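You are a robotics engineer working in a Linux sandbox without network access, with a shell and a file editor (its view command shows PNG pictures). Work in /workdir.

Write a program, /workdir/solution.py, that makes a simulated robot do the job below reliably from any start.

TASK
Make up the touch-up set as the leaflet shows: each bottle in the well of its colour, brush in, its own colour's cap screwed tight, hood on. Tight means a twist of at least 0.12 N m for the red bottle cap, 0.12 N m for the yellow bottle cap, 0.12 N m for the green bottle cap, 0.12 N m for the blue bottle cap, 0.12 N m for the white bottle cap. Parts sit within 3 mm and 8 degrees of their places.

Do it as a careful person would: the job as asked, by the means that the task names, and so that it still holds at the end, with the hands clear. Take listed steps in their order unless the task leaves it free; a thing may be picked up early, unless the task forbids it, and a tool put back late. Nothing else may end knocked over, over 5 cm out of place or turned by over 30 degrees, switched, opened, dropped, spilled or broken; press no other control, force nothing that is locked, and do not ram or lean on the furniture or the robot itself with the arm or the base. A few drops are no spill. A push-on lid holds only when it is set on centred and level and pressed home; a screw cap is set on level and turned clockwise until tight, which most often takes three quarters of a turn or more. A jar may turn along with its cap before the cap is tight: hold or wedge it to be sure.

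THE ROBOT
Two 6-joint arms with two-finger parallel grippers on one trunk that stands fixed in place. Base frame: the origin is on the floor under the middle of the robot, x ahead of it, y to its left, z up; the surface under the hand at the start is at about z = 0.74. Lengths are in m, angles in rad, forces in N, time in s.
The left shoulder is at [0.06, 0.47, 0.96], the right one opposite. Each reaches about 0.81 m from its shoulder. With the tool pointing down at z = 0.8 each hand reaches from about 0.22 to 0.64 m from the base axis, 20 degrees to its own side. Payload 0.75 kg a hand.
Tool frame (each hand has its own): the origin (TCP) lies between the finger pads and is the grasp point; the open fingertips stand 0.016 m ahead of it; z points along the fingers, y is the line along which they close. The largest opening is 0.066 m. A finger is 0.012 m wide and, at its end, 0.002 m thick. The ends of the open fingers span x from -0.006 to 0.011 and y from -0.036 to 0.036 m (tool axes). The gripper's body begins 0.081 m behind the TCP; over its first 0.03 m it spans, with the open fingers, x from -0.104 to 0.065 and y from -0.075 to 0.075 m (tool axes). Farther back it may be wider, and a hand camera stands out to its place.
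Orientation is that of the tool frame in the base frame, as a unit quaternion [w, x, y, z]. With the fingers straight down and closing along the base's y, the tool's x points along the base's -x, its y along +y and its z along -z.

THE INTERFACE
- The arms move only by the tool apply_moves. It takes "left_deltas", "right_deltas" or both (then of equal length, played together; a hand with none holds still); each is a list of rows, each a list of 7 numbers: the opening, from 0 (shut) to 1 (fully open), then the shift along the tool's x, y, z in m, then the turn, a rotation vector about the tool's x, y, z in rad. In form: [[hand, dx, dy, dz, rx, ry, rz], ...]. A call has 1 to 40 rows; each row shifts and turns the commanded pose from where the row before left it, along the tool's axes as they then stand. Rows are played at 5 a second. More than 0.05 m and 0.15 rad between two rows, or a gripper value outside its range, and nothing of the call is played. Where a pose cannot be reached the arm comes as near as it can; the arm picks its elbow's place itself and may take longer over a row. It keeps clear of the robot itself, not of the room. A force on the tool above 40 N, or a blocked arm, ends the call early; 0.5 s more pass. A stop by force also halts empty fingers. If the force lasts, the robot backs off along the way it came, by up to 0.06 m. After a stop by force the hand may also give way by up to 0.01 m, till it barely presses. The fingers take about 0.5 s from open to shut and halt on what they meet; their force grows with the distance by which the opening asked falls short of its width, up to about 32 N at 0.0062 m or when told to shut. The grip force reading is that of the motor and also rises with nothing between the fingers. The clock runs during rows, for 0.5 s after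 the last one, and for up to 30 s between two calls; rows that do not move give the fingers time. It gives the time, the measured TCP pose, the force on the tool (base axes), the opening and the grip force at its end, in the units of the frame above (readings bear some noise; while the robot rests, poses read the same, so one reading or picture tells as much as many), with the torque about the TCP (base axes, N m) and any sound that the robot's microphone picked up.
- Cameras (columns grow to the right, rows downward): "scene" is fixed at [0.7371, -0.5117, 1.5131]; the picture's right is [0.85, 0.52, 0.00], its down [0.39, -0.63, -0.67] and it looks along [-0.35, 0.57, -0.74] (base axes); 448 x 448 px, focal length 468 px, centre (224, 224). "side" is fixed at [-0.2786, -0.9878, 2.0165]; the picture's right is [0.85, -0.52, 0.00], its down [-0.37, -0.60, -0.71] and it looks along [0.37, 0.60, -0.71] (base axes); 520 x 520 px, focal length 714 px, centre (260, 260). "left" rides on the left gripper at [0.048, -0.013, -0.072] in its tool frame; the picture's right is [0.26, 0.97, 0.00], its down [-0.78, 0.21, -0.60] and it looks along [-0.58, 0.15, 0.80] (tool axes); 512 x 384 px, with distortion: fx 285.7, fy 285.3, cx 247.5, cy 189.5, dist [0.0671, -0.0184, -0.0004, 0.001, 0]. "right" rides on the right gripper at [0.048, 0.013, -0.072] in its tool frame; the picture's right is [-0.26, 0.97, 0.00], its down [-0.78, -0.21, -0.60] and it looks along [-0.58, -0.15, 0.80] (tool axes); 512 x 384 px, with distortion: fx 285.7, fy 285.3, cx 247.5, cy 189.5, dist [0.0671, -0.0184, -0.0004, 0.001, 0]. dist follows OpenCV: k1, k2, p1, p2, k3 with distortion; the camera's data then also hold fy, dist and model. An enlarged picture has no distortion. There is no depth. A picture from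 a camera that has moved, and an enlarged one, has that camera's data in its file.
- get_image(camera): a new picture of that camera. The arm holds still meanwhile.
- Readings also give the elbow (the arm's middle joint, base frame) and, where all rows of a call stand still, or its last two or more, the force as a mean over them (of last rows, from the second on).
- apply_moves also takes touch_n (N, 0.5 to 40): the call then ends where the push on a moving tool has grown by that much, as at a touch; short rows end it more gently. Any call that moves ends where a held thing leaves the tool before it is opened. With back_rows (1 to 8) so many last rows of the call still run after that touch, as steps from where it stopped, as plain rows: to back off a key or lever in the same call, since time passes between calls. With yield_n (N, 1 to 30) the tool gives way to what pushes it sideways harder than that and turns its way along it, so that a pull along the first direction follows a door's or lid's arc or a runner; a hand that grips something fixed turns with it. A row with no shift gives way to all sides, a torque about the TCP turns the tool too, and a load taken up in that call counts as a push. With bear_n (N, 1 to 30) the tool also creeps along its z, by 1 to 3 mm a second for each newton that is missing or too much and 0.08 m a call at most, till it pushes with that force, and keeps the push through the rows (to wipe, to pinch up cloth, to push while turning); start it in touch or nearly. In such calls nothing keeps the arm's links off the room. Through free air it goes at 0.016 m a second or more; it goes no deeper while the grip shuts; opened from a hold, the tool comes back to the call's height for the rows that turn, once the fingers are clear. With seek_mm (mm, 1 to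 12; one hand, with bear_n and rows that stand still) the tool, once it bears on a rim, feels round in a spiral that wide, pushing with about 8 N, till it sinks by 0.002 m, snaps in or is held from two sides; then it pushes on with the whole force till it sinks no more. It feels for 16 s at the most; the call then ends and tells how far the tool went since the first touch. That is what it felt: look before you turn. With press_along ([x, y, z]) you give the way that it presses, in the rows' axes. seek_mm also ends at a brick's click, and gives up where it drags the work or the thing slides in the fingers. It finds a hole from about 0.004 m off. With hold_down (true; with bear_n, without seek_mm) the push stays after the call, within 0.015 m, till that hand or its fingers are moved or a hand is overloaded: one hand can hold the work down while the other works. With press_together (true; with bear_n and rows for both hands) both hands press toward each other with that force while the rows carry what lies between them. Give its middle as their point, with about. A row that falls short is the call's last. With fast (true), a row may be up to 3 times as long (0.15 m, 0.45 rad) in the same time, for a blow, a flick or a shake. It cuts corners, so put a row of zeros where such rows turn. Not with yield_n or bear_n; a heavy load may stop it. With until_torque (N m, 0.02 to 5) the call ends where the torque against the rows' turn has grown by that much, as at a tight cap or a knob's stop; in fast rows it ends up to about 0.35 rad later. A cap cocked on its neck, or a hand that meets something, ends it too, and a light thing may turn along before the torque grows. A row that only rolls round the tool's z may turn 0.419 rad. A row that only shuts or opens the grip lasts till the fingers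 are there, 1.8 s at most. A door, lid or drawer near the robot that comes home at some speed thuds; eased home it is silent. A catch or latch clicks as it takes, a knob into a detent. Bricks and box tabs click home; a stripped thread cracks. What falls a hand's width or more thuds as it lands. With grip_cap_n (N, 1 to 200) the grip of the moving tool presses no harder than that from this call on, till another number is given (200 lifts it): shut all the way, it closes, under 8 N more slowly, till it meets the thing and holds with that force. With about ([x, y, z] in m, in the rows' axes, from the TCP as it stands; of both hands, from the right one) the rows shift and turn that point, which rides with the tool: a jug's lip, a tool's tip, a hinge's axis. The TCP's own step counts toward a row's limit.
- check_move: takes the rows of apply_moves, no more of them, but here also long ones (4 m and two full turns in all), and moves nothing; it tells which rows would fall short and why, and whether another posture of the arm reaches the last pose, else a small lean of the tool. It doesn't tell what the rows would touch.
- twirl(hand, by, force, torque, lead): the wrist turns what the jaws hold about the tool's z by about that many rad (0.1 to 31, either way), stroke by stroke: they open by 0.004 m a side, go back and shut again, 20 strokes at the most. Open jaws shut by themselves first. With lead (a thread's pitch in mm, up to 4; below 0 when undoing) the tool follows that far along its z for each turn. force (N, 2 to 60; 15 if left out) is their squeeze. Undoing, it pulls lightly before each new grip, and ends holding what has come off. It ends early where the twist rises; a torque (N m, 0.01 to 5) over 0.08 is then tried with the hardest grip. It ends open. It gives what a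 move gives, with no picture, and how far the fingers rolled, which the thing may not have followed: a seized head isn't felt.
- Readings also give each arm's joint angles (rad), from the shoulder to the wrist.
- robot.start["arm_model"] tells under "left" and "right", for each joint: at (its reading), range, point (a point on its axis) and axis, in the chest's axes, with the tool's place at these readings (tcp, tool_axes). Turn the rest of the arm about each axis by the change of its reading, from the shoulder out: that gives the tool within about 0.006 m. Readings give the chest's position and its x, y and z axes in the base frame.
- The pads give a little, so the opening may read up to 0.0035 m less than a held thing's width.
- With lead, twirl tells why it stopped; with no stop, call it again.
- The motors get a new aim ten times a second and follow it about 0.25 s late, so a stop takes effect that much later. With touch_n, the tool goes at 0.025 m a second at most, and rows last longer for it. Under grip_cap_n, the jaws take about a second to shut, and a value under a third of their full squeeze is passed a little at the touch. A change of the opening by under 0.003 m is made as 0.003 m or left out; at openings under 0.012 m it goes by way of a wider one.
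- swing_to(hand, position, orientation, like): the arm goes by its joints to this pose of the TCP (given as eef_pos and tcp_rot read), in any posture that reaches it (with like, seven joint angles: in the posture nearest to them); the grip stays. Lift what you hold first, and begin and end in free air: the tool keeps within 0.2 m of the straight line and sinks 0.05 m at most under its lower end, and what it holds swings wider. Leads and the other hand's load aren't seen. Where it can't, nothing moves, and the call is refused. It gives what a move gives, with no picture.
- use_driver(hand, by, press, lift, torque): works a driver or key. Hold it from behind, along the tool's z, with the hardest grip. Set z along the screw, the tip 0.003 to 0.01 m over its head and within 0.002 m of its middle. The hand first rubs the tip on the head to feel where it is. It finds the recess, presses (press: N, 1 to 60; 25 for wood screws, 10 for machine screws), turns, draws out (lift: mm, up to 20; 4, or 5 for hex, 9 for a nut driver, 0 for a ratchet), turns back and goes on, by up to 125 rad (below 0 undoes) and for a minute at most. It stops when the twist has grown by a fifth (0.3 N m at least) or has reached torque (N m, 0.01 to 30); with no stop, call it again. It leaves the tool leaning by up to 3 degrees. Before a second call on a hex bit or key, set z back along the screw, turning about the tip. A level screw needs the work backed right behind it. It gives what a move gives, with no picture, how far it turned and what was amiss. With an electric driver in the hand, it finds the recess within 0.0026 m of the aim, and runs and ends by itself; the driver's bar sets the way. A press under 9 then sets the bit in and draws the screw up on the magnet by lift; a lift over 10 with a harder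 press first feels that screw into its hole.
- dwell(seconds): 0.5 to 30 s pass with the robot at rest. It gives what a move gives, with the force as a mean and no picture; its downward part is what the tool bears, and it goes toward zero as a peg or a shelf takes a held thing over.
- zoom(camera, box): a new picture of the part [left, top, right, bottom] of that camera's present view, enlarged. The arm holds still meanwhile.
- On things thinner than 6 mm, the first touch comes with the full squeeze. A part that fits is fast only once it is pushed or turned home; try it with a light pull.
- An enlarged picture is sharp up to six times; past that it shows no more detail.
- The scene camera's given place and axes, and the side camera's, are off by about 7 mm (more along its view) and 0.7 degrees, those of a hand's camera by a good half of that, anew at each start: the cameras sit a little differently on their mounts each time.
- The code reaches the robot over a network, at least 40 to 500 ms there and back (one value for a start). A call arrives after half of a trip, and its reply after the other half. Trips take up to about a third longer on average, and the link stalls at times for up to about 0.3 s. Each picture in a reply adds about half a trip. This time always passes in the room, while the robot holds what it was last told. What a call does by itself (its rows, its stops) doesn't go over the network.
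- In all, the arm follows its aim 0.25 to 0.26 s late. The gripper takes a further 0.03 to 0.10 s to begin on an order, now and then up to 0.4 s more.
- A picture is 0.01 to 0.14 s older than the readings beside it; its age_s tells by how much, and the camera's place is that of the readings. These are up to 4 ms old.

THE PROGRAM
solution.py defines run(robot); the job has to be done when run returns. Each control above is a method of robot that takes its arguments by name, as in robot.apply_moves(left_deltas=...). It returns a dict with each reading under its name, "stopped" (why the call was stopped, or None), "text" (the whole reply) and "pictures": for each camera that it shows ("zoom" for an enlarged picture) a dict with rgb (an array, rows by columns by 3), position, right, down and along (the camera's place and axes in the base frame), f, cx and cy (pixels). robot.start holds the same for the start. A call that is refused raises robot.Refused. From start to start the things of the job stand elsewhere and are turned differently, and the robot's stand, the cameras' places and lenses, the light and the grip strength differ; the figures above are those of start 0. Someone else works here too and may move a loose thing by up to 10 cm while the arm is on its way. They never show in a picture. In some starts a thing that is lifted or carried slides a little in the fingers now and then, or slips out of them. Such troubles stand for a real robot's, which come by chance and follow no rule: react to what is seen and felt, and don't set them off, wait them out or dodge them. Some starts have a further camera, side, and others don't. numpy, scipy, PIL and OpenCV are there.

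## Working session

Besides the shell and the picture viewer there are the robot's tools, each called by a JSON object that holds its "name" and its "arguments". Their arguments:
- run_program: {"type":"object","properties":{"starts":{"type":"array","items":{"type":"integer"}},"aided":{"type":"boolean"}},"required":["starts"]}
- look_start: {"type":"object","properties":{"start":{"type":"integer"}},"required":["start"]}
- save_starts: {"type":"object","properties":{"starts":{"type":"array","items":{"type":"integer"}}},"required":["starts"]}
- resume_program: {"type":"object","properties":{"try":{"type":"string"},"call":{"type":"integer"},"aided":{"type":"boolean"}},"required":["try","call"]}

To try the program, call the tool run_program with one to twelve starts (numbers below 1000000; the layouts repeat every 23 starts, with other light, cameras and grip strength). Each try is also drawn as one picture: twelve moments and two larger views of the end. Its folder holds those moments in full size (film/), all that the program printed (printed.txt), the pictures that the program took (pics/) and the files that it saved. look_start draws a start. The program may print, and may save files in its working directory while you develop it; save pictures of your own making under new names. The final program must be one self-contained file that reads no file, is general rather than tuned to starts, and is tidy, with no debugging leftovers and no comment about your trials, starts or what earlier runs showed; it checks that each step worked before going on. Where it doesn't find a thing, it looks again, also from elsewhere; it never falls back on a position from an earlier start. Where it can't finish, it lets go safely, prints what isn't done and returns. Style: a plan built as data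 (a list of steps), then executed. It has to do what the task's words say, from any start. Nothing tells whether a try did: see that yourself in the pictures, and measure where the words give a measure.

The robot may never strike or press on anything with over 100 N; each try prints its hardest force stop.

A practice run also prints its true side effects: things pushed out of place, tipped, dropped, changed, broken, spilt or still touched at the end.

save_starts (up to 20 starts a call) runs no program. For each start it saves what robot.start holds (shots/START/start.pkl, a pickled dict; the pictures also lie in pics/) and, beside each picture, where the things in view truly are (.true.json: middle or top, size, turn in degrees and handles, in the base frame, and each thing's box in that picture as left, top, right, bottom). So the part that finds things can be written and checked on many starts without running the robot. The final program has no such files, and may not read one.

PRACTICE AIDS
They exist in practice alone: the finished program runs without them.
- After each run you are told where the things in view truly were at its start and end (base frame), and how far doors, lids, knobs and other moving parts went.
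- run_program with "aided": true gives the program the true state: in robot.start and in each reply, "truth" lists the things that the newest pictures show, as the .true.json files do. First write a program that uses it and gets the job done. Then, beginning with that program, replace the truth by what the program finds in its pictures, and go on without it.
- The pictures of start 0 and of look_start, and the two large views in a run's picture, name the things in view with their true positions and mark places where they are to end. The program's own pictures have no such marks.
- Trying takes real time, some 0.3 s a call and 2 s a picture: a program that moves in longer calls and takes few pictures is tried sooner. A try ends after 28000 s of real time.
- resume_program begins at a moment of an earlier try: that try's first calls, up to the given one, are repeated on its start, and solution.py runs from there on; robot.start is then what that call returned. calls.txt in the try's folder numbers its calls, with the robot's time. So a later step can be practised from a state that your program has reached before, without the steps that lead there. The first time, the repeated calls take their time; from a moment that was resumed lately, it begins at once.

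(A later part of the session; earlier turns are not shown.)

```bash
cd /workdir && for s in 284 285 291; do echo == $s; awk '/hood on/{f=1} f' runs/038_start$s/log.txt | cut -c1-190 | grep -v "^\[[0-9]* [0-9]*s cpu[0-9]*\]     " | grep -v "pic [0-9]* tray \| fixed " ; done
```

```text
== 284
[633 1361s cpu182] step hood on
[633 1361s cpu183] plan hood 13.4 left w50 tilt45>45 to [0.485 0.029 0.813] checks 4
[637 1371s cpu183] pic 143 locate hood 1.00 123 1.00 [ 2.4  0.1 -0.3 -0.  -0.2 -0.1] | true-est [-2.2  0.9  0.4] yaw -90 tilt 0
[639 1375s cpu183] at grip [ 1.2  0.   0.7 -0.2 -0.2  0. ]
[640 1377s cpu183] take hood width 49.5 of 50.0 open 66
[643 1381s cpu184] pic 144 load hood 0.91 147 1 [-4.1 -0.2  1.7 -0.   0.   0. ] | true-est [-3.6  0.3  4.2] yaw -90 tilt 1
[645 1385s cpu185] steer z 40 miss [-0.7  1.2 -2.9] F [ 1.3 -1.8  0.4]
[646 1385s cpu185] pic 146 load hood 0.91 147 1 [0. 0. 0. 0. 0. 0.] | true-est [-3.   0.7  4.4] yaw -90 tilt 1
[647 1387s cpu185] steer z 38 miss [ 0.8  0.7 -1.7] F [-7.   9.4 -1.2]
[648 1388s cpu185] steer z 29 miss [-1.3 -0.1 -0.7] F [-8.5 10.1 -2.3]
[649 1390s cpu185] steer z 18 miss [-2.   0.9 -2.2] F [-0.2 -2.   1.9]
[650 1391s cpu185] steer z 18 miss [ 1.3  1.  -1.5] F [  9.4 -13.   -3.5]
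[651 1393s cpu185] steer z 11 miss [ 2.5  2.5 -1.2] F [ 9.  -9.  -5.4]
[652 1394s cpu185] steer z -1 miss [-0.7  0.3 -1.5] F [-8.  10.1  1. ]
[661 1415s cpu186] pic 147 locate hood 0.79 320 0.37 [ 0.8 -0.6 -2.9 -0.2  0.2 -0.1] | true-est [-1.1  1.1  2.9] yaw -90 tilt 0
[661 1415s cpu186] TROUBLE hood on: the hood is not in its place
[669 1437s cpu187] pic 148 locate hood 0.98 279 0.93 [ 0.6 -0.8 -1.5  0.3 -0.   0. ] | true-est [-1.   1.3  1.5] yaw -90 tilt 0
[714 1533s cpu210] survey tray [485.5  28.4 782. ] -0.48 missing []
[714 1533s cpu210] step hood on
[714 1533s cpu210] END rss 320
== 285
[570 1328s cpu194] step hood on
[570 1328s cpu195] plan hood 12.9 left w50 tilt38>37 to [0.486 0.033 0.813] checks 4
[574 1339s cpu195] pic 118 locate hood 1.00 119 1.00 [ 1.2  0.3 -0.9  0.  -0.2  0.1] | true-est [-0.4 -4.7  0.5] yaw -90 tilt 0
[576 1343s cpu195] at grip [-0.1  2.1 -0.6  0.1  0.3  0.1]
[577 1345s cpu195] take hood width 49.3 of 50.0 open 66
[580 1349s cpu195] pic 119 load hood 0.92 143 1 [ 0.  0. -0.  0. -0.  0.] | true-est [-0.8 -3.5  1.4] yaw -90 tilt 1
[582 1353s cpu196] steer z 40 miss [-1.   1.2 -2.4] F [ 1.  -1.6  0.6]
[583 1353s cpu196] pic 121 load hood 0.92 143 1 [ 0. -0.  0.  0. -0.  0.] | true-est [-0.4 -3.   1.4] yaw -90 tilt 0
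[584 1355s cpu196] steer z 38 miss [-1.4  0.3 -3.7] F [-8.   9.8 -1.5]
[585 1356s cpu196] steer z 29 miss [-0.7 -0.2 -1.1] F [-8.7 11.2 -2.9]
[586 1358s cpu196] steer z 19 miss [-0.7 -0.8  2. ] F [ 0.  -1.9  4.4]
[587 1359s cpu196] steer z 19 miss [ 2.3  1.7 -1.9] F [ 11.  -12.4  -3.5]
[588 1361s cpu196] steer z 12 miss [ 1.8  2.  -1.6] F [ 10.4 -10.6  -4.5]
[589 1363s cpu196] steer z -2 miss [-0.6  0.7  0.4] F [-8.7  9.6  3.4]
[598 1384s cpu198] pic 122 locate hood 0.88 303 0.47 [ 1.2  0.4 -1.6  0.2  0.2  0.4] | true-est [-0.1 -5.2  1.6] yaw -90 tilt 0
[598 1384s cpu198] TROUBLE hood on: the hood is not in its place
[606 1406s cpu199] pic 123 locate hood 0.79 275 0.37 [ 0.8  0.6 -0.9  1.   0.  -0.1] | true-est [ 0.2 -5.4  1. ] yaw -90 tilt 0
[606 1406s cpu200] pic 124 locate hood 0.63 277 0.52 [ 0.7 -0.4  0.2  0.2  0.   0.4] | true-est [ 0.3 -4.5 -0.2] yaw -90 tilt 0
[654 1506s cpu230] find dark hood 0.49 of 0.49 0.47 0.29 0.30 0.36 0.26 0.34 0.44 0.35 0.39 0.33 0.30 0.33 0.28 0.14 0.36 0.35 0.31
[660 1535s cpu244] find dark hood 0.77 of 0.34 0.31 0.29 0.30 0.36 0.26 0.44 0.35 0.39 0.33 0.30 0.26 0.77
[660 1535s cpu244] survey tray [484.7  33.  782. ] 0.38 missing []
[660 1535s cpu244] step hood on
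[660 1535s cpu244] plan hood 11.4 left w50 tilt22>22 to [0.485 0.033 0.813] checks 4
[664 1558s cpu246] pic 148 locate hood 0.77 115 0.72 [ 1.  -0.3 -0.1 -0.  -0.1  0.3] | true-est [ 1.  -3.4 -0.2] yaw -90 tilt 0
[666 1564s cpu246] at grip [ 0.3 -0.3 -1.8 -0.1  0.1 -0.3]
[667 1565s cpu246] take hood width 49.3 of 50.0 open 66
[670 1568s cpu246] pic 149 load hood 0.78 139 1 [-0.  0.  0.  0. -0.  0.] | true-est [-0.  -3.7 -1.5] yaw -91 tilt 1
[672 1573s cpu247] steer z 40 miss [-0.6  2.  -2.8] F [-1.   1.6 -0.9]
[673 1573s cpu247] pic 151 load hood 0.79 137 1 [ 0.  0.  0.  0. -0. -0.] | true-est [ 0.4 -3.  -1.1] yaw -91 tilt 1
[674 1575s cpu247] steer z 38 miss [-0.4  0.2 -5.8] F [  8.5 -11.3  -2.6]
[675 1577s cpu247] steer z 29 miss [ 0.   0.5 -2.5] F [ 5.9 -8.9 -3.7]
[676 1578s cpu247] steer z 20 miss [-0.3  0.2  1.7] F [ 0.4 -0.8  3.3]
[677 1579s cpu247] steer z 20 miss [-1.5 -0.6  0.4] F [-8.8  8.5  2.5]
[678 1581s cpu247] steer z 12 miss [-0.2 -0.8  4.8] F [-10.1   9.4   4. ]
[679 1583s cpu247] steer z -2 miss [ 1.2 -4.2  9.6] F [ 2.9 -7.5 16.6]
[688 1603s cpu248] pic 152 locate hood 0.91 320 0.89 [ 0.7  1.4 -0.6  0.9  0.1 -0.4] | true-est [-0.4 -5.4  0.6] yaw -91 tilt 0
[689 1608s cpu248] END rss 321
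== 291
[674 1420s cpu271] step hood on
[674 1420s cpu274] plan hood 21.8 right w50 tilt7>8 to [0.378 0.006 0.802] | left w50 tilt8>7 to [0.536 0.124 0.813] checks 56
[678 1430s cpu274] pic 139 locate hood 1.00 122 1.00 [ 1.5 -0.2 -0.6  0.1  0.   0.3] | true-est [0.6 6.9 1.2] yaw 179 tilt 0
[680 1432s cpu274] at grip [-0.5 -1.7  0.6 -0.1  0.3 -0. ]
[681 1434s cpu274] take hood width 49.6 of 50.0 open 66
[684 1440s cpu274] pic 140 load hood 0.78 144 1 [0. 0. 0. 0. 0. 0.] | true-est [ 1.2  5.1 -0.2] yaw 91 tilt 0
[686 1442s cpu274] down [ 0.4 -0.5 -0.9 -0.1  0.1  0. ]
[688 1445s cpu275] plan hood 10.4 left w50 tilt8>7 to [0.536 0.124 0.813] checks 4
[692 1453s cpu276] pic 142 locate hood 1.00 117 1.00 [ 1.8  1.  -0.6 -0.  -0.  -0. ] | true-est [-0.5  4.3  0.1] yaw 91 tilt 0
[694 1456s cpu276] at grip [-0.8  2.1 -2.3  0.2  0.1 -0.1]
[695 1458s cpu276] take hood width 49.6 of 50.0 open 66
[696 1459s cpu276] TROUBLE hood on: out of reach
[700 1464s cpu276] pic 143 load hood 0.88 141 1 [-0.  0. -0.  0. -0.  0.] | true-est [0.5 3.1 0.3] yaw 91 tilt 1
[702 1466s cpu276] down [-0.3  0.3 -0.8 -0.1 -0.  -0.2]
[710 1479s cpu277] pic 144 locate hood 0.27 222 0.23 [ -1.2   0.9 -12.8   0.1   0.   -0.2] | true-est [-154.8 -115.3    0.7] yaw 91 tilt 0
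[710 1479s cpu279] pic 145 locate hood 0.58 190 0.54 [-13.9  -1.1 -31.3   1.    0.    0.5] | true-est [-142.1 -113.2   19.2] yaw 91 tilt 0
[760 1555s cpu297] survey tray [536.1 123.1 782.1] -0.87 missing []
[760 1555s cpu297] step hood on
[760 1555s cpu298] plan hood 18.4 left w50 tilt52>52 to [0.536 0.123 0.813] checks 4
[763 1574s cpu299] pic 169 locate hood 0.57 96 0.50 [-1.5 -8.4 -0.2  0.  -0.  -2.3] | true-est [-140.5 -104.8   19.4] yaw 91 tilt 0
[763 1574s cpu299] plan hood 21.8 left w51 tilt22>22 to [0.536 0.123 0.813] checks 4
[766 1579s cpu300] pic 171 locate hood 0.56 91 0.32 [-1.3 12.   0.1 -0.  -0.   1.6] | true-est [-139.3 -116.8   19.3] yaw 91 tilt 0
[766 1579s cpu301] plan hood 14.9 left w50 tilt38>37 to [0.536 0.123 0.813] checks 4
[769 1582s cpu301] pic 173 locate hood 0.47 117 0.36 [-12.9   2.9   0.   -0.    0.    0.4] | true-est [-126.3 -119.7   19.2] yaw 91 tilt 0
[771 1586s cpu302] pic 174 locate hood 0.47 115 0.35 [-13.4 -10.8   0.    0.    0.    0.3] | true-est [-125.9 -106.    19.3] yaw 91 tilt 0
[771 1586s cpu302] TROUBLE hood on: the hood is not where it was
[778 1601s cpu304] pic 175 locate hood 0.26 224 0.22 [ -1.2   0.8 -13.    0.1  -0.   -0.2] | true-est [-155.1 -114.8    0.9] yaw 91 tilt 0
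[778 1601s cpu305] pic 176 locate hood 0.60 185 0.55 [-14.2  -1.6 -30.7   0.6   0.    0.9] | true-est [-142.1 -112.4   18.7] yaw 91 tilt 0
[828 1677s cpu323] survey tray [536.3 122.9 782.1] -0.89 missing []
[828 1677s cpu323] step hood on
[828 1677s cpu324] plan hood 19.1 left w50 tilt60>60 to [0.536 0.123 0.813] checks 4
[831 1695s cpu325] pic 200 locate hood 0.61 128 0.35 [-14.9  -0.4  -0.    0.    0.   -0.5] | true-est [-127.2 -112.    18.7] yaw 91 tilt 0
[831 1695s cpu325] plan hood 10.8 left w50 tilt15>15 to [0.536 0.123 0.813] checks 4
[834 1703s cpu326] pic 202 locate hood 0.63 124 0.43 [-0.8 -6.5  0.2 -0.   0.   0. ] | true-est [-126.4 -105.5   18.5] yaw 91 tilt 0
[834 1703s cpu327] plan hood 11.1 left w50 tilt15>15 to [0.536 0.123 0.813] checks 4
[837 1711s cpu328] pic 204 locate hood 0.57 105 0.44 [12.3 11.   0.1 -0.   0.  -0.5] | true-est [-138.8 -116.5   18.4] yaw 91 tilt 0
[837 1711s cpu328] plan hood 14.6 left w50 tilt37>37 to [0.536 0.123 0.813] checks 4
[840 1715s cpu329] pic 206 locate hood 0.51 119 0.46 [-12.6   3.    0.1  -0.    0.    0.3] | true-est [-126.1 -119.5   18.3] yaw 91 tilt 0
[842 1718s cpu330] pic 207 locate hood 0.51 120 0.45 [-12.7   3.    0.1  -0.    0.    0.2] | true-est [-126.1 -119.5   18.3] yaw 91 tilt 0
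[844 1722s cpu330] at grip [-0.7 -0.6 -0.9 -0.3  0.1 -0. ]
[845 1723s cpu330] take hood width 0.0 of 50.0 open 62
[846 1725s cpu330] TROUBLE hood on: missed the hood
[853 1739s cpu332] pic 208 locate hood 0.28 221 0.25 [ -0.7   0.9 -14.4   0.2   0.   -0.1] | true-est [-155.7 -114.8    2.3] yaw 91 tilt 0
[853 1739s cpu333] pic 209 locate hood 0.48 284 0.35 [-28.1  -2.6  -1.3   0.1   0.1  -0.1] | true-est [-128.2 -111.3  -10.7] yaw 91 tilt 0
[903 1817s cpu353] find dark hood 1.02 of 1.02
[903 1817s cpu353] survey tray [536.4 122.8 782.1] -0.88 missing []
[903 1817s cpu353] step hood on
[903 1817s cpu354] plan hood 10.4 left w50 tilt8>7 to [0.536 0.123 0.813] checks 4
[906 1834s cpu355] pic 233 locate hood 1.00 118 0.99 [ 0.1  0.3 -0.2 -0.  -0.  -0.2] | true-est [-0.6  4.2  0.3] yaw 91 tilt 0
[908 1837s cpu355] at grip [-0.5 -1.  -0.4  0.2  0.1 -0. ]
[909 1839s cpu355] take hood width 49.6 of 50.0 open 66
[912 1843s cpu355] pic 234 load hood 0.88 140 1 [ 0.  0. -0. -0.  0. -0.] | true-est [-0.5  5.2  0.2] yaw 90 tilt 1
[914 1847s cpu356] steer z 40 miss [-1.  -1.7 -0.9] F [14.  -9.4 -1. ]
[915 1847s cpu356] pic 236 load hood 0.86 140 1 [ 0.  0.  0. -0.  0. -0.] | true-est [-0.8  5.8 -0.1] yaw 90 tilt 0
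[916 1848s cpu356] steer z 39 miss [-1.  -1.2 -2.7] F [12.  -9.7 -1.8]
[917 1850s cpu356] steer z 29 miss [-1.3 -0.4 -1.4] F [10.4 -8.5 -3.2]
[918 1851s cpu356] steer z 19 miss [ 1.   0.8 -0.4] F [ 0.2 -0.4  0.3]
[919 1852s cpu356] steer z 19 miss [-3.5 -0.1 -3.3] F [-10.8   7.   -2. ]
[920 1854s cpu356] steer z 12 miss [-3.  -0.4 -1.1] F [-14.3   9.3  -3. ]
[921 1855s cpu356] steer z -1 miss [ 0.3 -0.4  2.1] F [12. -8.  0.]
[929 1868s cpu356] pic 237 locate hood 0.98 320 0.97 [ 0.8 -1.   0.  -0.1 -0.1  0.2] | true-est [-1.1  6.2 -0.1] yaw 90 tilt 0
[930 1872s cpu357] END rss 330
```

```bash
cd /workdir && cat src/00_head.py src/20_shapes.py src/30_vision.py
```

```text
"""Make up the touch-up set: bottles into their wells, brushes in, caps screwed on, hood on."""
import collections
import contextlib
import copy
import itertools
from dataclasses import dataclass, replace

import cv2
import numpy as np
from scipy import linalg, ndimage
from scipy.spatial import ConvexHull
from scipy.spatial.transform import Rotation

MM = 0.001
DEG = np.pi / 180
X, Y, Z = np.eye(3)
DOWN = np.diag([-1.0, 1, -1])


def TRACE(*args):
    pass
# ---------------------------------------------------------------- the things, in mm, each about its own middle

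COLOURS = ('white', 'blue', 'green', 'yellow', 'red')
TABLE_Z, BOARD_Z, TRAY_Z = 0.740, 0.752, 0.782
WELL_PITCH = 50


def bottle_shape(colour):
    return [Piece(rounded((-15, 15), (-15, 15), (-28.5, 17.7), 3.1), colour, coarse=corners((-15, 15), (-15, 15), (-28.5, 17.3))),
            lathe([(8.73, 17.7), (8.73, 27.8)], 'pale'),
            disc(5.55, 27.8, 'dark')]


def cap_shape(colour):
    return [lathe([(12.8, -13.3), (12.8, 11.7), (11.3, 13.3)], colour),
            disc(11.3, 13.3, 'crease'),
            disc(10.5, -13.3, 'dark', -Z)]


def brush_shape(look):
    """Its head is white, or shaded between the fingers."""
    return [lathe([(8, 15), (8, 26), (7, 27)], look),
            disc(7, 27, 'crease' if look == 'white' else look),
            lathe([(2, 8), (4, 12), (4, 15)], look),
            lathe([(2, -15.6), (2, 8)], 'white'),
            lathe([(1, -26.7), (2.4, -22.5), (2.4, -15.6)], 'dark')]


def tray_shape():
    """The origin lies in the middle of the top, the wells along y."""
    pieces = [block((-23.8, 23.8), (-125.7, 125.7), (-20, -0.4), 'dark'), block((-27.7, 27.7), (-129.5, 129.5), (-29.2, -20), 'dark')]
    for k, colour in enumerate(COLOURS):
        y, look = (k - 2) * WELL_PITCH, 'bright' if colour == 'white' else colour
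        pieces += [Piece(corners((side * 16.2, side * 23.3), (y - 15.1, y + 15.1), (0,)), look, Z) for side in (1, -1)]
        pieces.append(Piece(corners((-24.2,), (y - 21, y + 21), (-13.1, -3)), look, -X))
    return pieces


def rack_shape():
    """The rack and the cleats, which are fixed to the board round the tray."""
    pieces = [RACK_BAR]
    for side in (1, -1):
        pieces += [block((-115, -85), (side * 100, side * 110), (-30, 13.7)), block((-20, 20), (side * 131, side * 143), (-30, -21))]
        pieces += [block((end * 29, end * 41), (side * 95, side * 125), (-30, -21)) for end in (1, -1)]
    return pieces + [Piece(ring(4.3, 13.75, 16) + np.array([-100, k * 40, 0]) * MM, 'dark', Z) for k in range(-2, 3)]


# The bench, in the tray's frame.
TRAY = tray_shape()
RACK_BAR = block((-115, -85), (-100, 100), (5.7, 13.7))
BOARD = block((-199, 120), (-360, 360), (-42, -30))
TABLE = block((-235, 600), (-900, 620), (-80, -42))
LEAFLET = Piece(np.vstack([corners((150, 400), (-250, 230), (-42,)), corners((290, 400), (-250, 230), (240,))]))
WALL = block((-900, 900), (620, 800), (-42, 900))
BENCH = TRAY + rack_shape() + [BOARD, LEAFLET, TABLE]


def finger_shape(opening):
    """Both fingers in the tool frame, `opening` m apart."""
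    wedge = np.vstack([corners((-1.9, 8.1), (0, 1.7), (16,)), corners((-21.2, 18.8), (25.7,), (-38,)),
                       corners((-25.5, 21.2), (6.5, 26.1), (-50,))])
    bulge = np.vstack([ring(9.55, y, 16)[:, [0, 2, 1]] + np.array([x, 0, z]) * MM
                       for x, z in ((-16.4, -51.3), (17.65, -49.5)) for y in (6.6, 26.1)])
    foot = corners((-19, 21), (6, 26), (-81, -58))
    return [Piece((points + Y * opening / 2) * (1, side, 1), look)
            for side in (1, -1) for points, look in ((wedge, 'dark'), (bulge, 'dark'), (foot, None))]


def hood_shape(_):
    """The long side lies along y."""
    return [Piece(rounded((-7, 7), (-24.9, 24.9), (31.5, 49.5), 3), 'dark', coarse=corners((-7, 7), (-25, 25), (31.5, 49.5))),
            block((-28, 28), (-130, 130), (-49.5, 31.5))]


def gripper_balls(opening, mount):
    """Points and balls that outline the gripper in the tool frame: rows of x, y, z and radius."""
    balls = []
    for z in (16, 11, 6, 0, -7, -15, -24, -34, -44, -54, -61):
        low, high = np.interp(z, (-61, -52, 16), (-21, -26, -1.9)), np.interp(z, (-61, -50, -38, 16), (22, 27, 20, 8.1))
        inner, outer = np.interp(z, (-50, 16), (6.5, 0)), np.interp(z, (-38, 16), (26, 1.7))
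        xs, ys = np.linspace(low, high, 3 if z > -10 else 4), np.linspace(inner, outer, 2 if z > -10 else 3)
        rim = [(x, y) for x in xs for y in ys if x in xs[[0, -1]] or y in ys[[0, -1]]]
        balls += [(x, way * (y + opening / MM / 2), z, 0) for x, y in rim for way in (1, -1)]
    balls += [(x, y, -87, 12) for x in (-10, 10) for y in np.linspace(-67, 67, 7)]
    balls += [(x, y, z, 11) for x, z in ((-95, -107), (-99, -120), (-82, -112), (-68, -119), (-73, -131)) for y in (-12, 12)]
    balls += [(*carry(mount, -0.008 * Z) / MM, 14), (32, mount[1, 3] / MM, -90, 12), (-44, 0, -126, 16)]
    balls += [(0, 0, z, 36) for z in (-125, -160, -200)]
    return np.array(balls) * MM


def skin(shape):
    """Points all over a shape's solids."""
    points = []
    for piece in shape:
        if piece.planes is not None:
            low, high = piece.box[0], piece.box[-1]
            counts = np.clip((high - low) / 0.008, 1, 12).astype(int) + 2
            grid = np.array(list(itertools.product(*map(np.linspace, low, high, counts))))
            ways = grid[((grid == low) | (grid == high)).any(1)] - piece.middle
            slopes = ways @ piece.planes[:, :3].T / -(piece.planes[:, :3] @ piece.middle + piece.planes[:, 3])
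            points.append(piece.middle + ways / slopes.max(1, keepdims=True))
    return np.vstack(points)


SHAPES = {'bottle': bottle_shape, 'brush': brush_shape, 'cap': cap_shape, 'hood': hood_shape}
SKINS = {kind: skin(shape('white')) for kind, shape in SHAPES.items()}
# ---------------------------------------------------------------- pictures

class View:
    """A picture without distortion, with its camera's pose in the base frame."""

    def __init__(self, picture):
        self.rgb = cv2.GaussianBlur(picture['rgb'].astype(np.float32), (0, 0), 0.7)
        self.height, self.width = self.rgb.shape[:2]
        self.f, self.centre = picture['f'], np.array([picture['cx'], picture['cy']]) - 0.5
        u, _, vt = np.linalg.svd(np.c_[picture['right'], picture['down'], picture['along']])
        self.told = frame(u @ vt, picture['position'])
        self.pose = self.told
        self.screens = []

    @property
    def eye(self):
        return self.pose[:3, 3]

    def project(self, points):
        local = carry(inv(self.pose), points)
        depth = local[..., 2]
        return self.centre + self.f * local[..., :2] / np.maximum(depth, 1e-3)[..., None], depth

    def ray(self, pixel):
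        flat = (np.asarray(pixel, float) - self.centre) / self.f
        return np.concatenate([flat, np.ones(flat.shape[:-1] + (1,))], -1) @ self.pose[:3, :3].T

    def on_level(self, pixel, z):
        ray = self.ray(pixel)
        return self.eye + ray * ((z - self.eye[2]) / np.minimum(ray[..., 2], -1e-3))[..., None]

    def inside(self, pixels, margin=0):
        return ((pixels >= margin) & (pixels <= np.array([self.width, self.height]) - 1 - margin)).all(-1)

    def sample(self, pixels):
        grid = np.asarray(pixels, np.float32).reshape(-1, np.shape(pixels)[-2], 2)
        values = cv2.remap(self.rgb, grid, None, cv2.INTER_LINEAR, borderMode=cv2.BORDER_REPLICATE)
        return values.reshape(np.shape(pixels)[:-1] + (3,))

    def cover(self, solids, grow=0):
        """The pixels on which the (piece, pose) solids lie, and `grow` more round them."""
        mask = np.zeros((self.height, self.width), np.uint8)
        for piece, pose in solids:
            local = carry(inv(self.pose) @ pose, piece.points) - 0.01 * Z
            front, back = local[local[:, 2] > 0][:, None], local[local[:, 2] <= 0]
            cuts = front + (back - front) * front[..., 2:] / (front - back)[..., 2:]
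            local = np.vstack([front[:, 0], cuts.reshape(-1, 3)]) + 0.01 * Z
            if len(local):
                pixels = (self.centre + self.f * local[:, :2] / local[:, 2:]) * 4
                cv2.fillConvexPoly(mask, cv2.convexHull(pixels.round().astype(np.int32)), 1, shift=2)
        size = 2 * abs(grow) + 1
        return (cv2.dilate if grow > 0 else cv2.erode)(mask, np.ones((size, size), np.uint8)) > 0

    def depths(self, solids):
        """For each pixel, the depth at which it meets the first of the (piece, pose) solids."""
        depth = np.full((self.height, self.width), np.inf, np.float32)
        for piece, pose in solids:
            rows, columns = np.nonzero(self.cover([(piece, pose)]))
            heights = piece.planes[:, :3] @ carry(inv(pose), self.eye) + piece.planes[:, 3]
            slopes = self.ray(np.c_[columns, rows]) @ (pose[:3, :3] @ piece.planes[heights > 0, :3].T)
            meets = (heights[heights > 0] / np.maximum(-slopes, 1e-6)).max(1, initial=0)
            depth[rows, columns] = np.minimum(depth[rows, columns], meets)
        return depth

    def sees(self, points, solids=(), grow=0.001):
        """Whether each point is in the picture, with none of the (piece, pose) solids before it."""
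        pixels, depth = self.project(points)
        seen = self.inside(pixels, 2) & (depth > 0.02)
        for piece, pose in itertools.chain(solids, self.screens):
            if piece.planes is None or not seen.any():
                continue
            back = inv(pose)
            local, eye = carry(back, points[seen]), carry(back, self.eye)
            way = local - eye
            along = np.clip(way @ (piece.middle - eye) / (way * way).sum(1), 0, 1)
            if np.linalg.norm(eye + along[:, None] * way - piece.middle, axis=1).min() < piece.radius + grow:
                seen[seen] = ~piece.hides(local, eye, grow)
        return seen


def tones(rgb):
    """Brightness, red over green and green over blue, as logarithms."""
    log = np.log(rgb + 12)
    return np.stack([np.log(rgb.mean(-1) + 12), log[..., 0] - log[..., 1], log[..., 1] - log[..., 2]], -1)


# The way in `tones` by which a piece differs from what lies round it, and how far a difference in any way counts.
# A crease need not show at all.
LOOKS = {'red': (0, 1, 0, 0), 'green': (0, -1, 0, 0), 'blue': (0, -0.3, -0.8, 0), 'yellow': (0.2, 0, 1, 0), 'white': (1.2, -0.3, -1.2, 0),
         'pale': (1, 0, 0, 0), 'bright': (0.8, 0, 0, 0), 'dark': (-1, 0, 0, 0), 'shaded': (0, 0, 0, 1.1), 'crease': (0, 0, 0, 1)}


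def outline(shape, pose, view, solids=(), count=160):
    """Points on the visible rims of a shape's pieces: base-frame places, outward normals in the picture, looks."""
    eye = carry(inv(pose), view.eye)
    rims = []
    for piece in shape:
        if piece.look is None or piece.facing is not None and piece.facing @ unit(eye - piece.middle) < 0.15:
            continue
        pixels, depth = view.project(carry(pose, piece.points))
        if depth.min() < 0.005:
            continue
        loop = cv2.convexHull(pixels.astype(np.float32), returnPoints=False)[:, 0]
        steps = np.roll(pixels[loop], -1, 0) - pixels[loop]
        rims.append((piece, loop, steps, np.linalg.norm(steps, axis=1) + 1e-9, depth))
    spacing = np.clip(sum(rim[3].sum() for rim in rims) / count, 2.5, 14)
    found = [(np.zeros((0, 3)), np.zeros((0, 2)), np.zeros((0, 4)))]
    for piece, loop, steps, sizes, depth in rims:
        ends = np.cumsum(sizes)
        marks = np.arange(spacing / 2, ends[-1], spacing)
        k = np.searchsorted(ends, marks)
        a, b, left = loop[k], np.roll(loop, -1)[k], (ends[k] - marks) / sizes[k]
        part = (left * depth[b] / (left * depth[b] + (1 - left) * depth[a]))[:, None]
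        points = piece.points[a] * part + piece.points[b] * (1 - part)
        keep = np.ones(len(points), bool)
        for other in shape:
            if other is not piece and other.planes is not None and piece.facing is None:
                keep &= ~other.hides(points, eye, 0.1 * MM)
            elif other.planes is not None and other is not piece:
                keep &= ~other.hides(points, eye, -0.2 * MM)
        normals = np.c_[steps[k, 1], -steps[k, 0]] / sizes[k, None]
        found.append((carry(pose, points[keep]), normals[keep], np.tile(LOOKS[piece.look], (keep.sum(), 1))))
    points, normals, looks = (np.concatenate(column) for column in zip(*found))
    seen = view.sees(points, solids)
    return points[seen], normals[seen], looks[seen]


def edge_profiles(view, pixels, normals, looks, reach):
    """For each rim point, how much like the wanted edge the picture is at each pixel along its normal (0 to 1),
    and where exactly that edge lies."""
    offsets = np.arange(-reach - 3, reach + 4)
    line = pixels[:, None] + offsets[:, None] * normals[:, None]
    across = normals[:, None, ::-1] * (1.2, -1.2)
    rgb = (view.sample(line - across) + view.sample(line) + view.sample(line + across)) / 3
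    slope = np.linalg.norm(rgb[:, 2:] - rgb[:, :-2], axis=-1)
    before, here, after = slope[:, 1:-3], slope[:, 2:-2], slope[:, 3:-1]
    tone = tones(rgb)
    step = (tone[:, :-6] + tone[:, 1:-5] - tone[:, 5:-1] - tone[:, 6:]) / 2
    size = np.linalg.norm(step, axis=-1)
    wanted = np.maximum(np.einsum('nok,nk->no', step, looks[:, :3]), size * looks[:, 3:])
    strength = np.clip(wanted / 0.22, 0, 1) * 0.75 + 0.25 * np.clip(size / 0.3, 0, 1)
    strength *= (here >= before) & (here > after) & view.inside(line[:, 3:-3], 2)
    strength *= here / (here + 8) * np.sqrt(here / (here.max(1, keepdims=True) + 1e-6)) ** 0.5
    exact = offsets[3:-3] + np.clip(0.5 * (before - after) / np.minimum(before - 2 * here + after, -1e-6), -0.5, 0.5)
    return strength, exact


def rim_motion(view, points, normals, about):
    """Pixels by which each rim point moves along its normal for a nudge of the shape about a point."""
    local = carry(inv(view.pose), points)
    depth = local[:, 2:]
    pull = view.f / depth * np.c_[normals, -(normals * local[:, :2]).sum(1, keepdims=True) / depth]
    pull = pull @ view.pose[:3, :3].T
    return np.c_[pull, np.cross(points - about, pull)]


@dataclass
class Fit:
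    pose: np.ndarray
    support: float = 0.0                    # share of the visible rim that lies on edges
    count: int = 0                          # visible rim points
    spread: np.ndarray = None               # covariance of a nudge of the pose
    hold: float = 0.0                       # that share for the rim that fixes the pose in its least certain direction


def spread_of(shifts, turns, axes=np.eye(3)):
    """Covariance of a nudge from its standard deviations in mm and degrees along the given axes."""
    sizes = np.r_[np.broadcast_to(shifts, 3) * MM, np.broadcast_to(turns, 3) * DEG]
    root = np.kron(np.eye(2), axes) * np.maximum(sizes, 1e-6)
    return root @ root.T


def search(shape, pose, views, spread, solids, dice):
    """The pose within the spread whose rim lies best on edges, by ever narrower random trials, and how many pixels it moved."""
    root = np.linalg.cholesky(spread)
    motions, profiles = [], []
    rims = [(view, *outline(shape, pose, view, solids, 110)) for view in views]
    rims = [(view, points, normals, looks, rim_motion(view, points, normals, pose[:3, 3]) @ root)
            for view, points, normals, looks in rims if len(points)]
    if not rims:
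        return pose, 0
    reach = int(np.clip(2.6 * max(np.linalg.norm(rim[4], axis=1).max() for rim in rims), 4, 90))
    for view, points, normals, looks, motion in rims:
        profiles.append(edge_profiles(view, view.project(points)[0], normals, looks, reach)[0])
        motions.append(motion)
    motion, profile = np.concatenate(motions).astype(np.float32), np.concatenate(profiles).astype(np.float32)
    profile = np.pad(profile, ((0, 0), (1, 1)))
    rows = np.arange(len(profile)) * profile.shape[1]
    stiffness = motion.T @ motion / len(motion)
    trials = dice.normal(size=(1500, 6)) * 1.2
    trials[0] = 0
    blur = max(reach / 9, 1.5)
    while True:
        soft = profile.copy()
        for k in range(1, int(2 * blur) + 1):
            fade = np.float32(np.exp(-0.5 * (k / blur) ** 2))
            soft[:, k:] = np.maximum(soft[:, k:], profile[:, :-k] * fade)
            soft[:, :-k] = np.maximum(soft[:, :-k], profile[:, k:] * fade)
        soft[:, [0, -1]] = 0
        where = np.clip(trials.astype(np.float32) @ motion.T + (reach + 1.5), 0, 2 * reach + 2).astype(np.int32)
        score = soft.ravel()[where + rows].mean(1) - 0.004 * (trials ** 2).sum(1)
        best = trials[np.argsort(-score)[:25]]
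        if blur < 1.2:
            return nudged(pose, root @ best[0]), abs(motion @ best[0]).max()
        jitter = np.linalg.cholesky(np.linalg.inv(np.eye(6) * 4 + stiffness * 3 / blur ** 2))
        trials = np.vstack([best, np.repeat(best, 24, 0) + dice.normal(size=(600, 6)) @ jitter.T])
        blur /= 1.6


def fit_shape(shape, guess, views, spread, solids=(), start=None, seek=True):
    """Lay a shape's rim on the edges in the views, near a guess with the given spread."""
    pose = guess if start is None else start
    dice = np.random.default_rng(0)
    for _ in range(3 * seek):
        pose, moved = search(shape, pose, views, spread, solids, dice)
        if moved < 5:
            break
    prior = np.linalg.inv(spread)
    for width in (2.5, 1.6, 1.0, 0.8):
        motions, strengths, places, plain = [], [], [], []
        for view in views:
            points, normals, looks = outline(shape, pose, view, solids)
            if len(points):
                strength, exact = edge_profiles(view, view.project(points)[0], normals, looks, 6)
                grain = np.clip(view.f * 0.3 * MM / length(view.eye - pose[:3, 3]), 1, 2)     # pixels to which the shapes are true
                motions.append(rim_motion(view, points, normals, pose[:3, 3]) / grain)
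                strengths.append(strength)
                places.append(exact / grain)
                plain.append((looks != LOOKS['crease']).any(1))
        if sum(map(len, motions)) < 8:
            return Fit(pose, spread=spread)
        motion, strength, exact, plain = map(np.concatenate, (motions, strengths, places, plain))
        delta, owed, rows = np.zeros(6), gap(pose, guess), np.arange(len(motion))
        for _ in range(4):
            miss = exact - (motion @ delta)[:, None]
            weights = strength / (1 + (miss / width) ** 2) ** 2
            pick = weights.argmax(1)
            weight, place = weights[rows, pick], exact[rows, pick]
            trust = weight / max(width, 1.0) ** 2 * min(1, 25 / len(motion))
            firmness = (motion.T * trust) @ motion + prior
            delta = np.linalg.solve(firmness, (motion.T * trust) @ place + prior @ owed)
        pose = nudged(pose, delta)
        on_edge = strength * (abs(exact - (motion @ delta)[:, None]) < 1.5)
    support, pushes = np.clip(on_edge.max(1) / 0.5, 0, 1)[plain], motion[plain, :3]
    whole = pushes.T @ pushes
    slack = np.eye(3) * (0.02 * np.trace(whole) + 1)
    hold = linalg.eigvalsh((pushes.T * support) @ pushes + slack, whole + slack)[0]
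    return Fit(pose, support.sum() / max(len(support), 1), len(support), np.linalg.inv(firmness), hold)


def fit_well(shape, guess, views, spread, solids=(), tries=8):
    """The best of several fits that set out from here and there within the spread."""
    dice, fits = np.random.default_rng(1), []
    for k in range(tries):
        start = nudged(guess, dice.multivariate_normal(np.zeros(6), spread) * (k > 0))
        fits.append(fit_shape(shape, guess, views, spread, solids, start))
        if fits[-1].support > 0.78 and fits[-1].hold > 0.72 or not fits[0].count:
            break
    return max(fits, key=lambda fit: (fit.support + fit.hold) * min(fit.count / max(fits[0].count, 1) * 1.5, 1))
```

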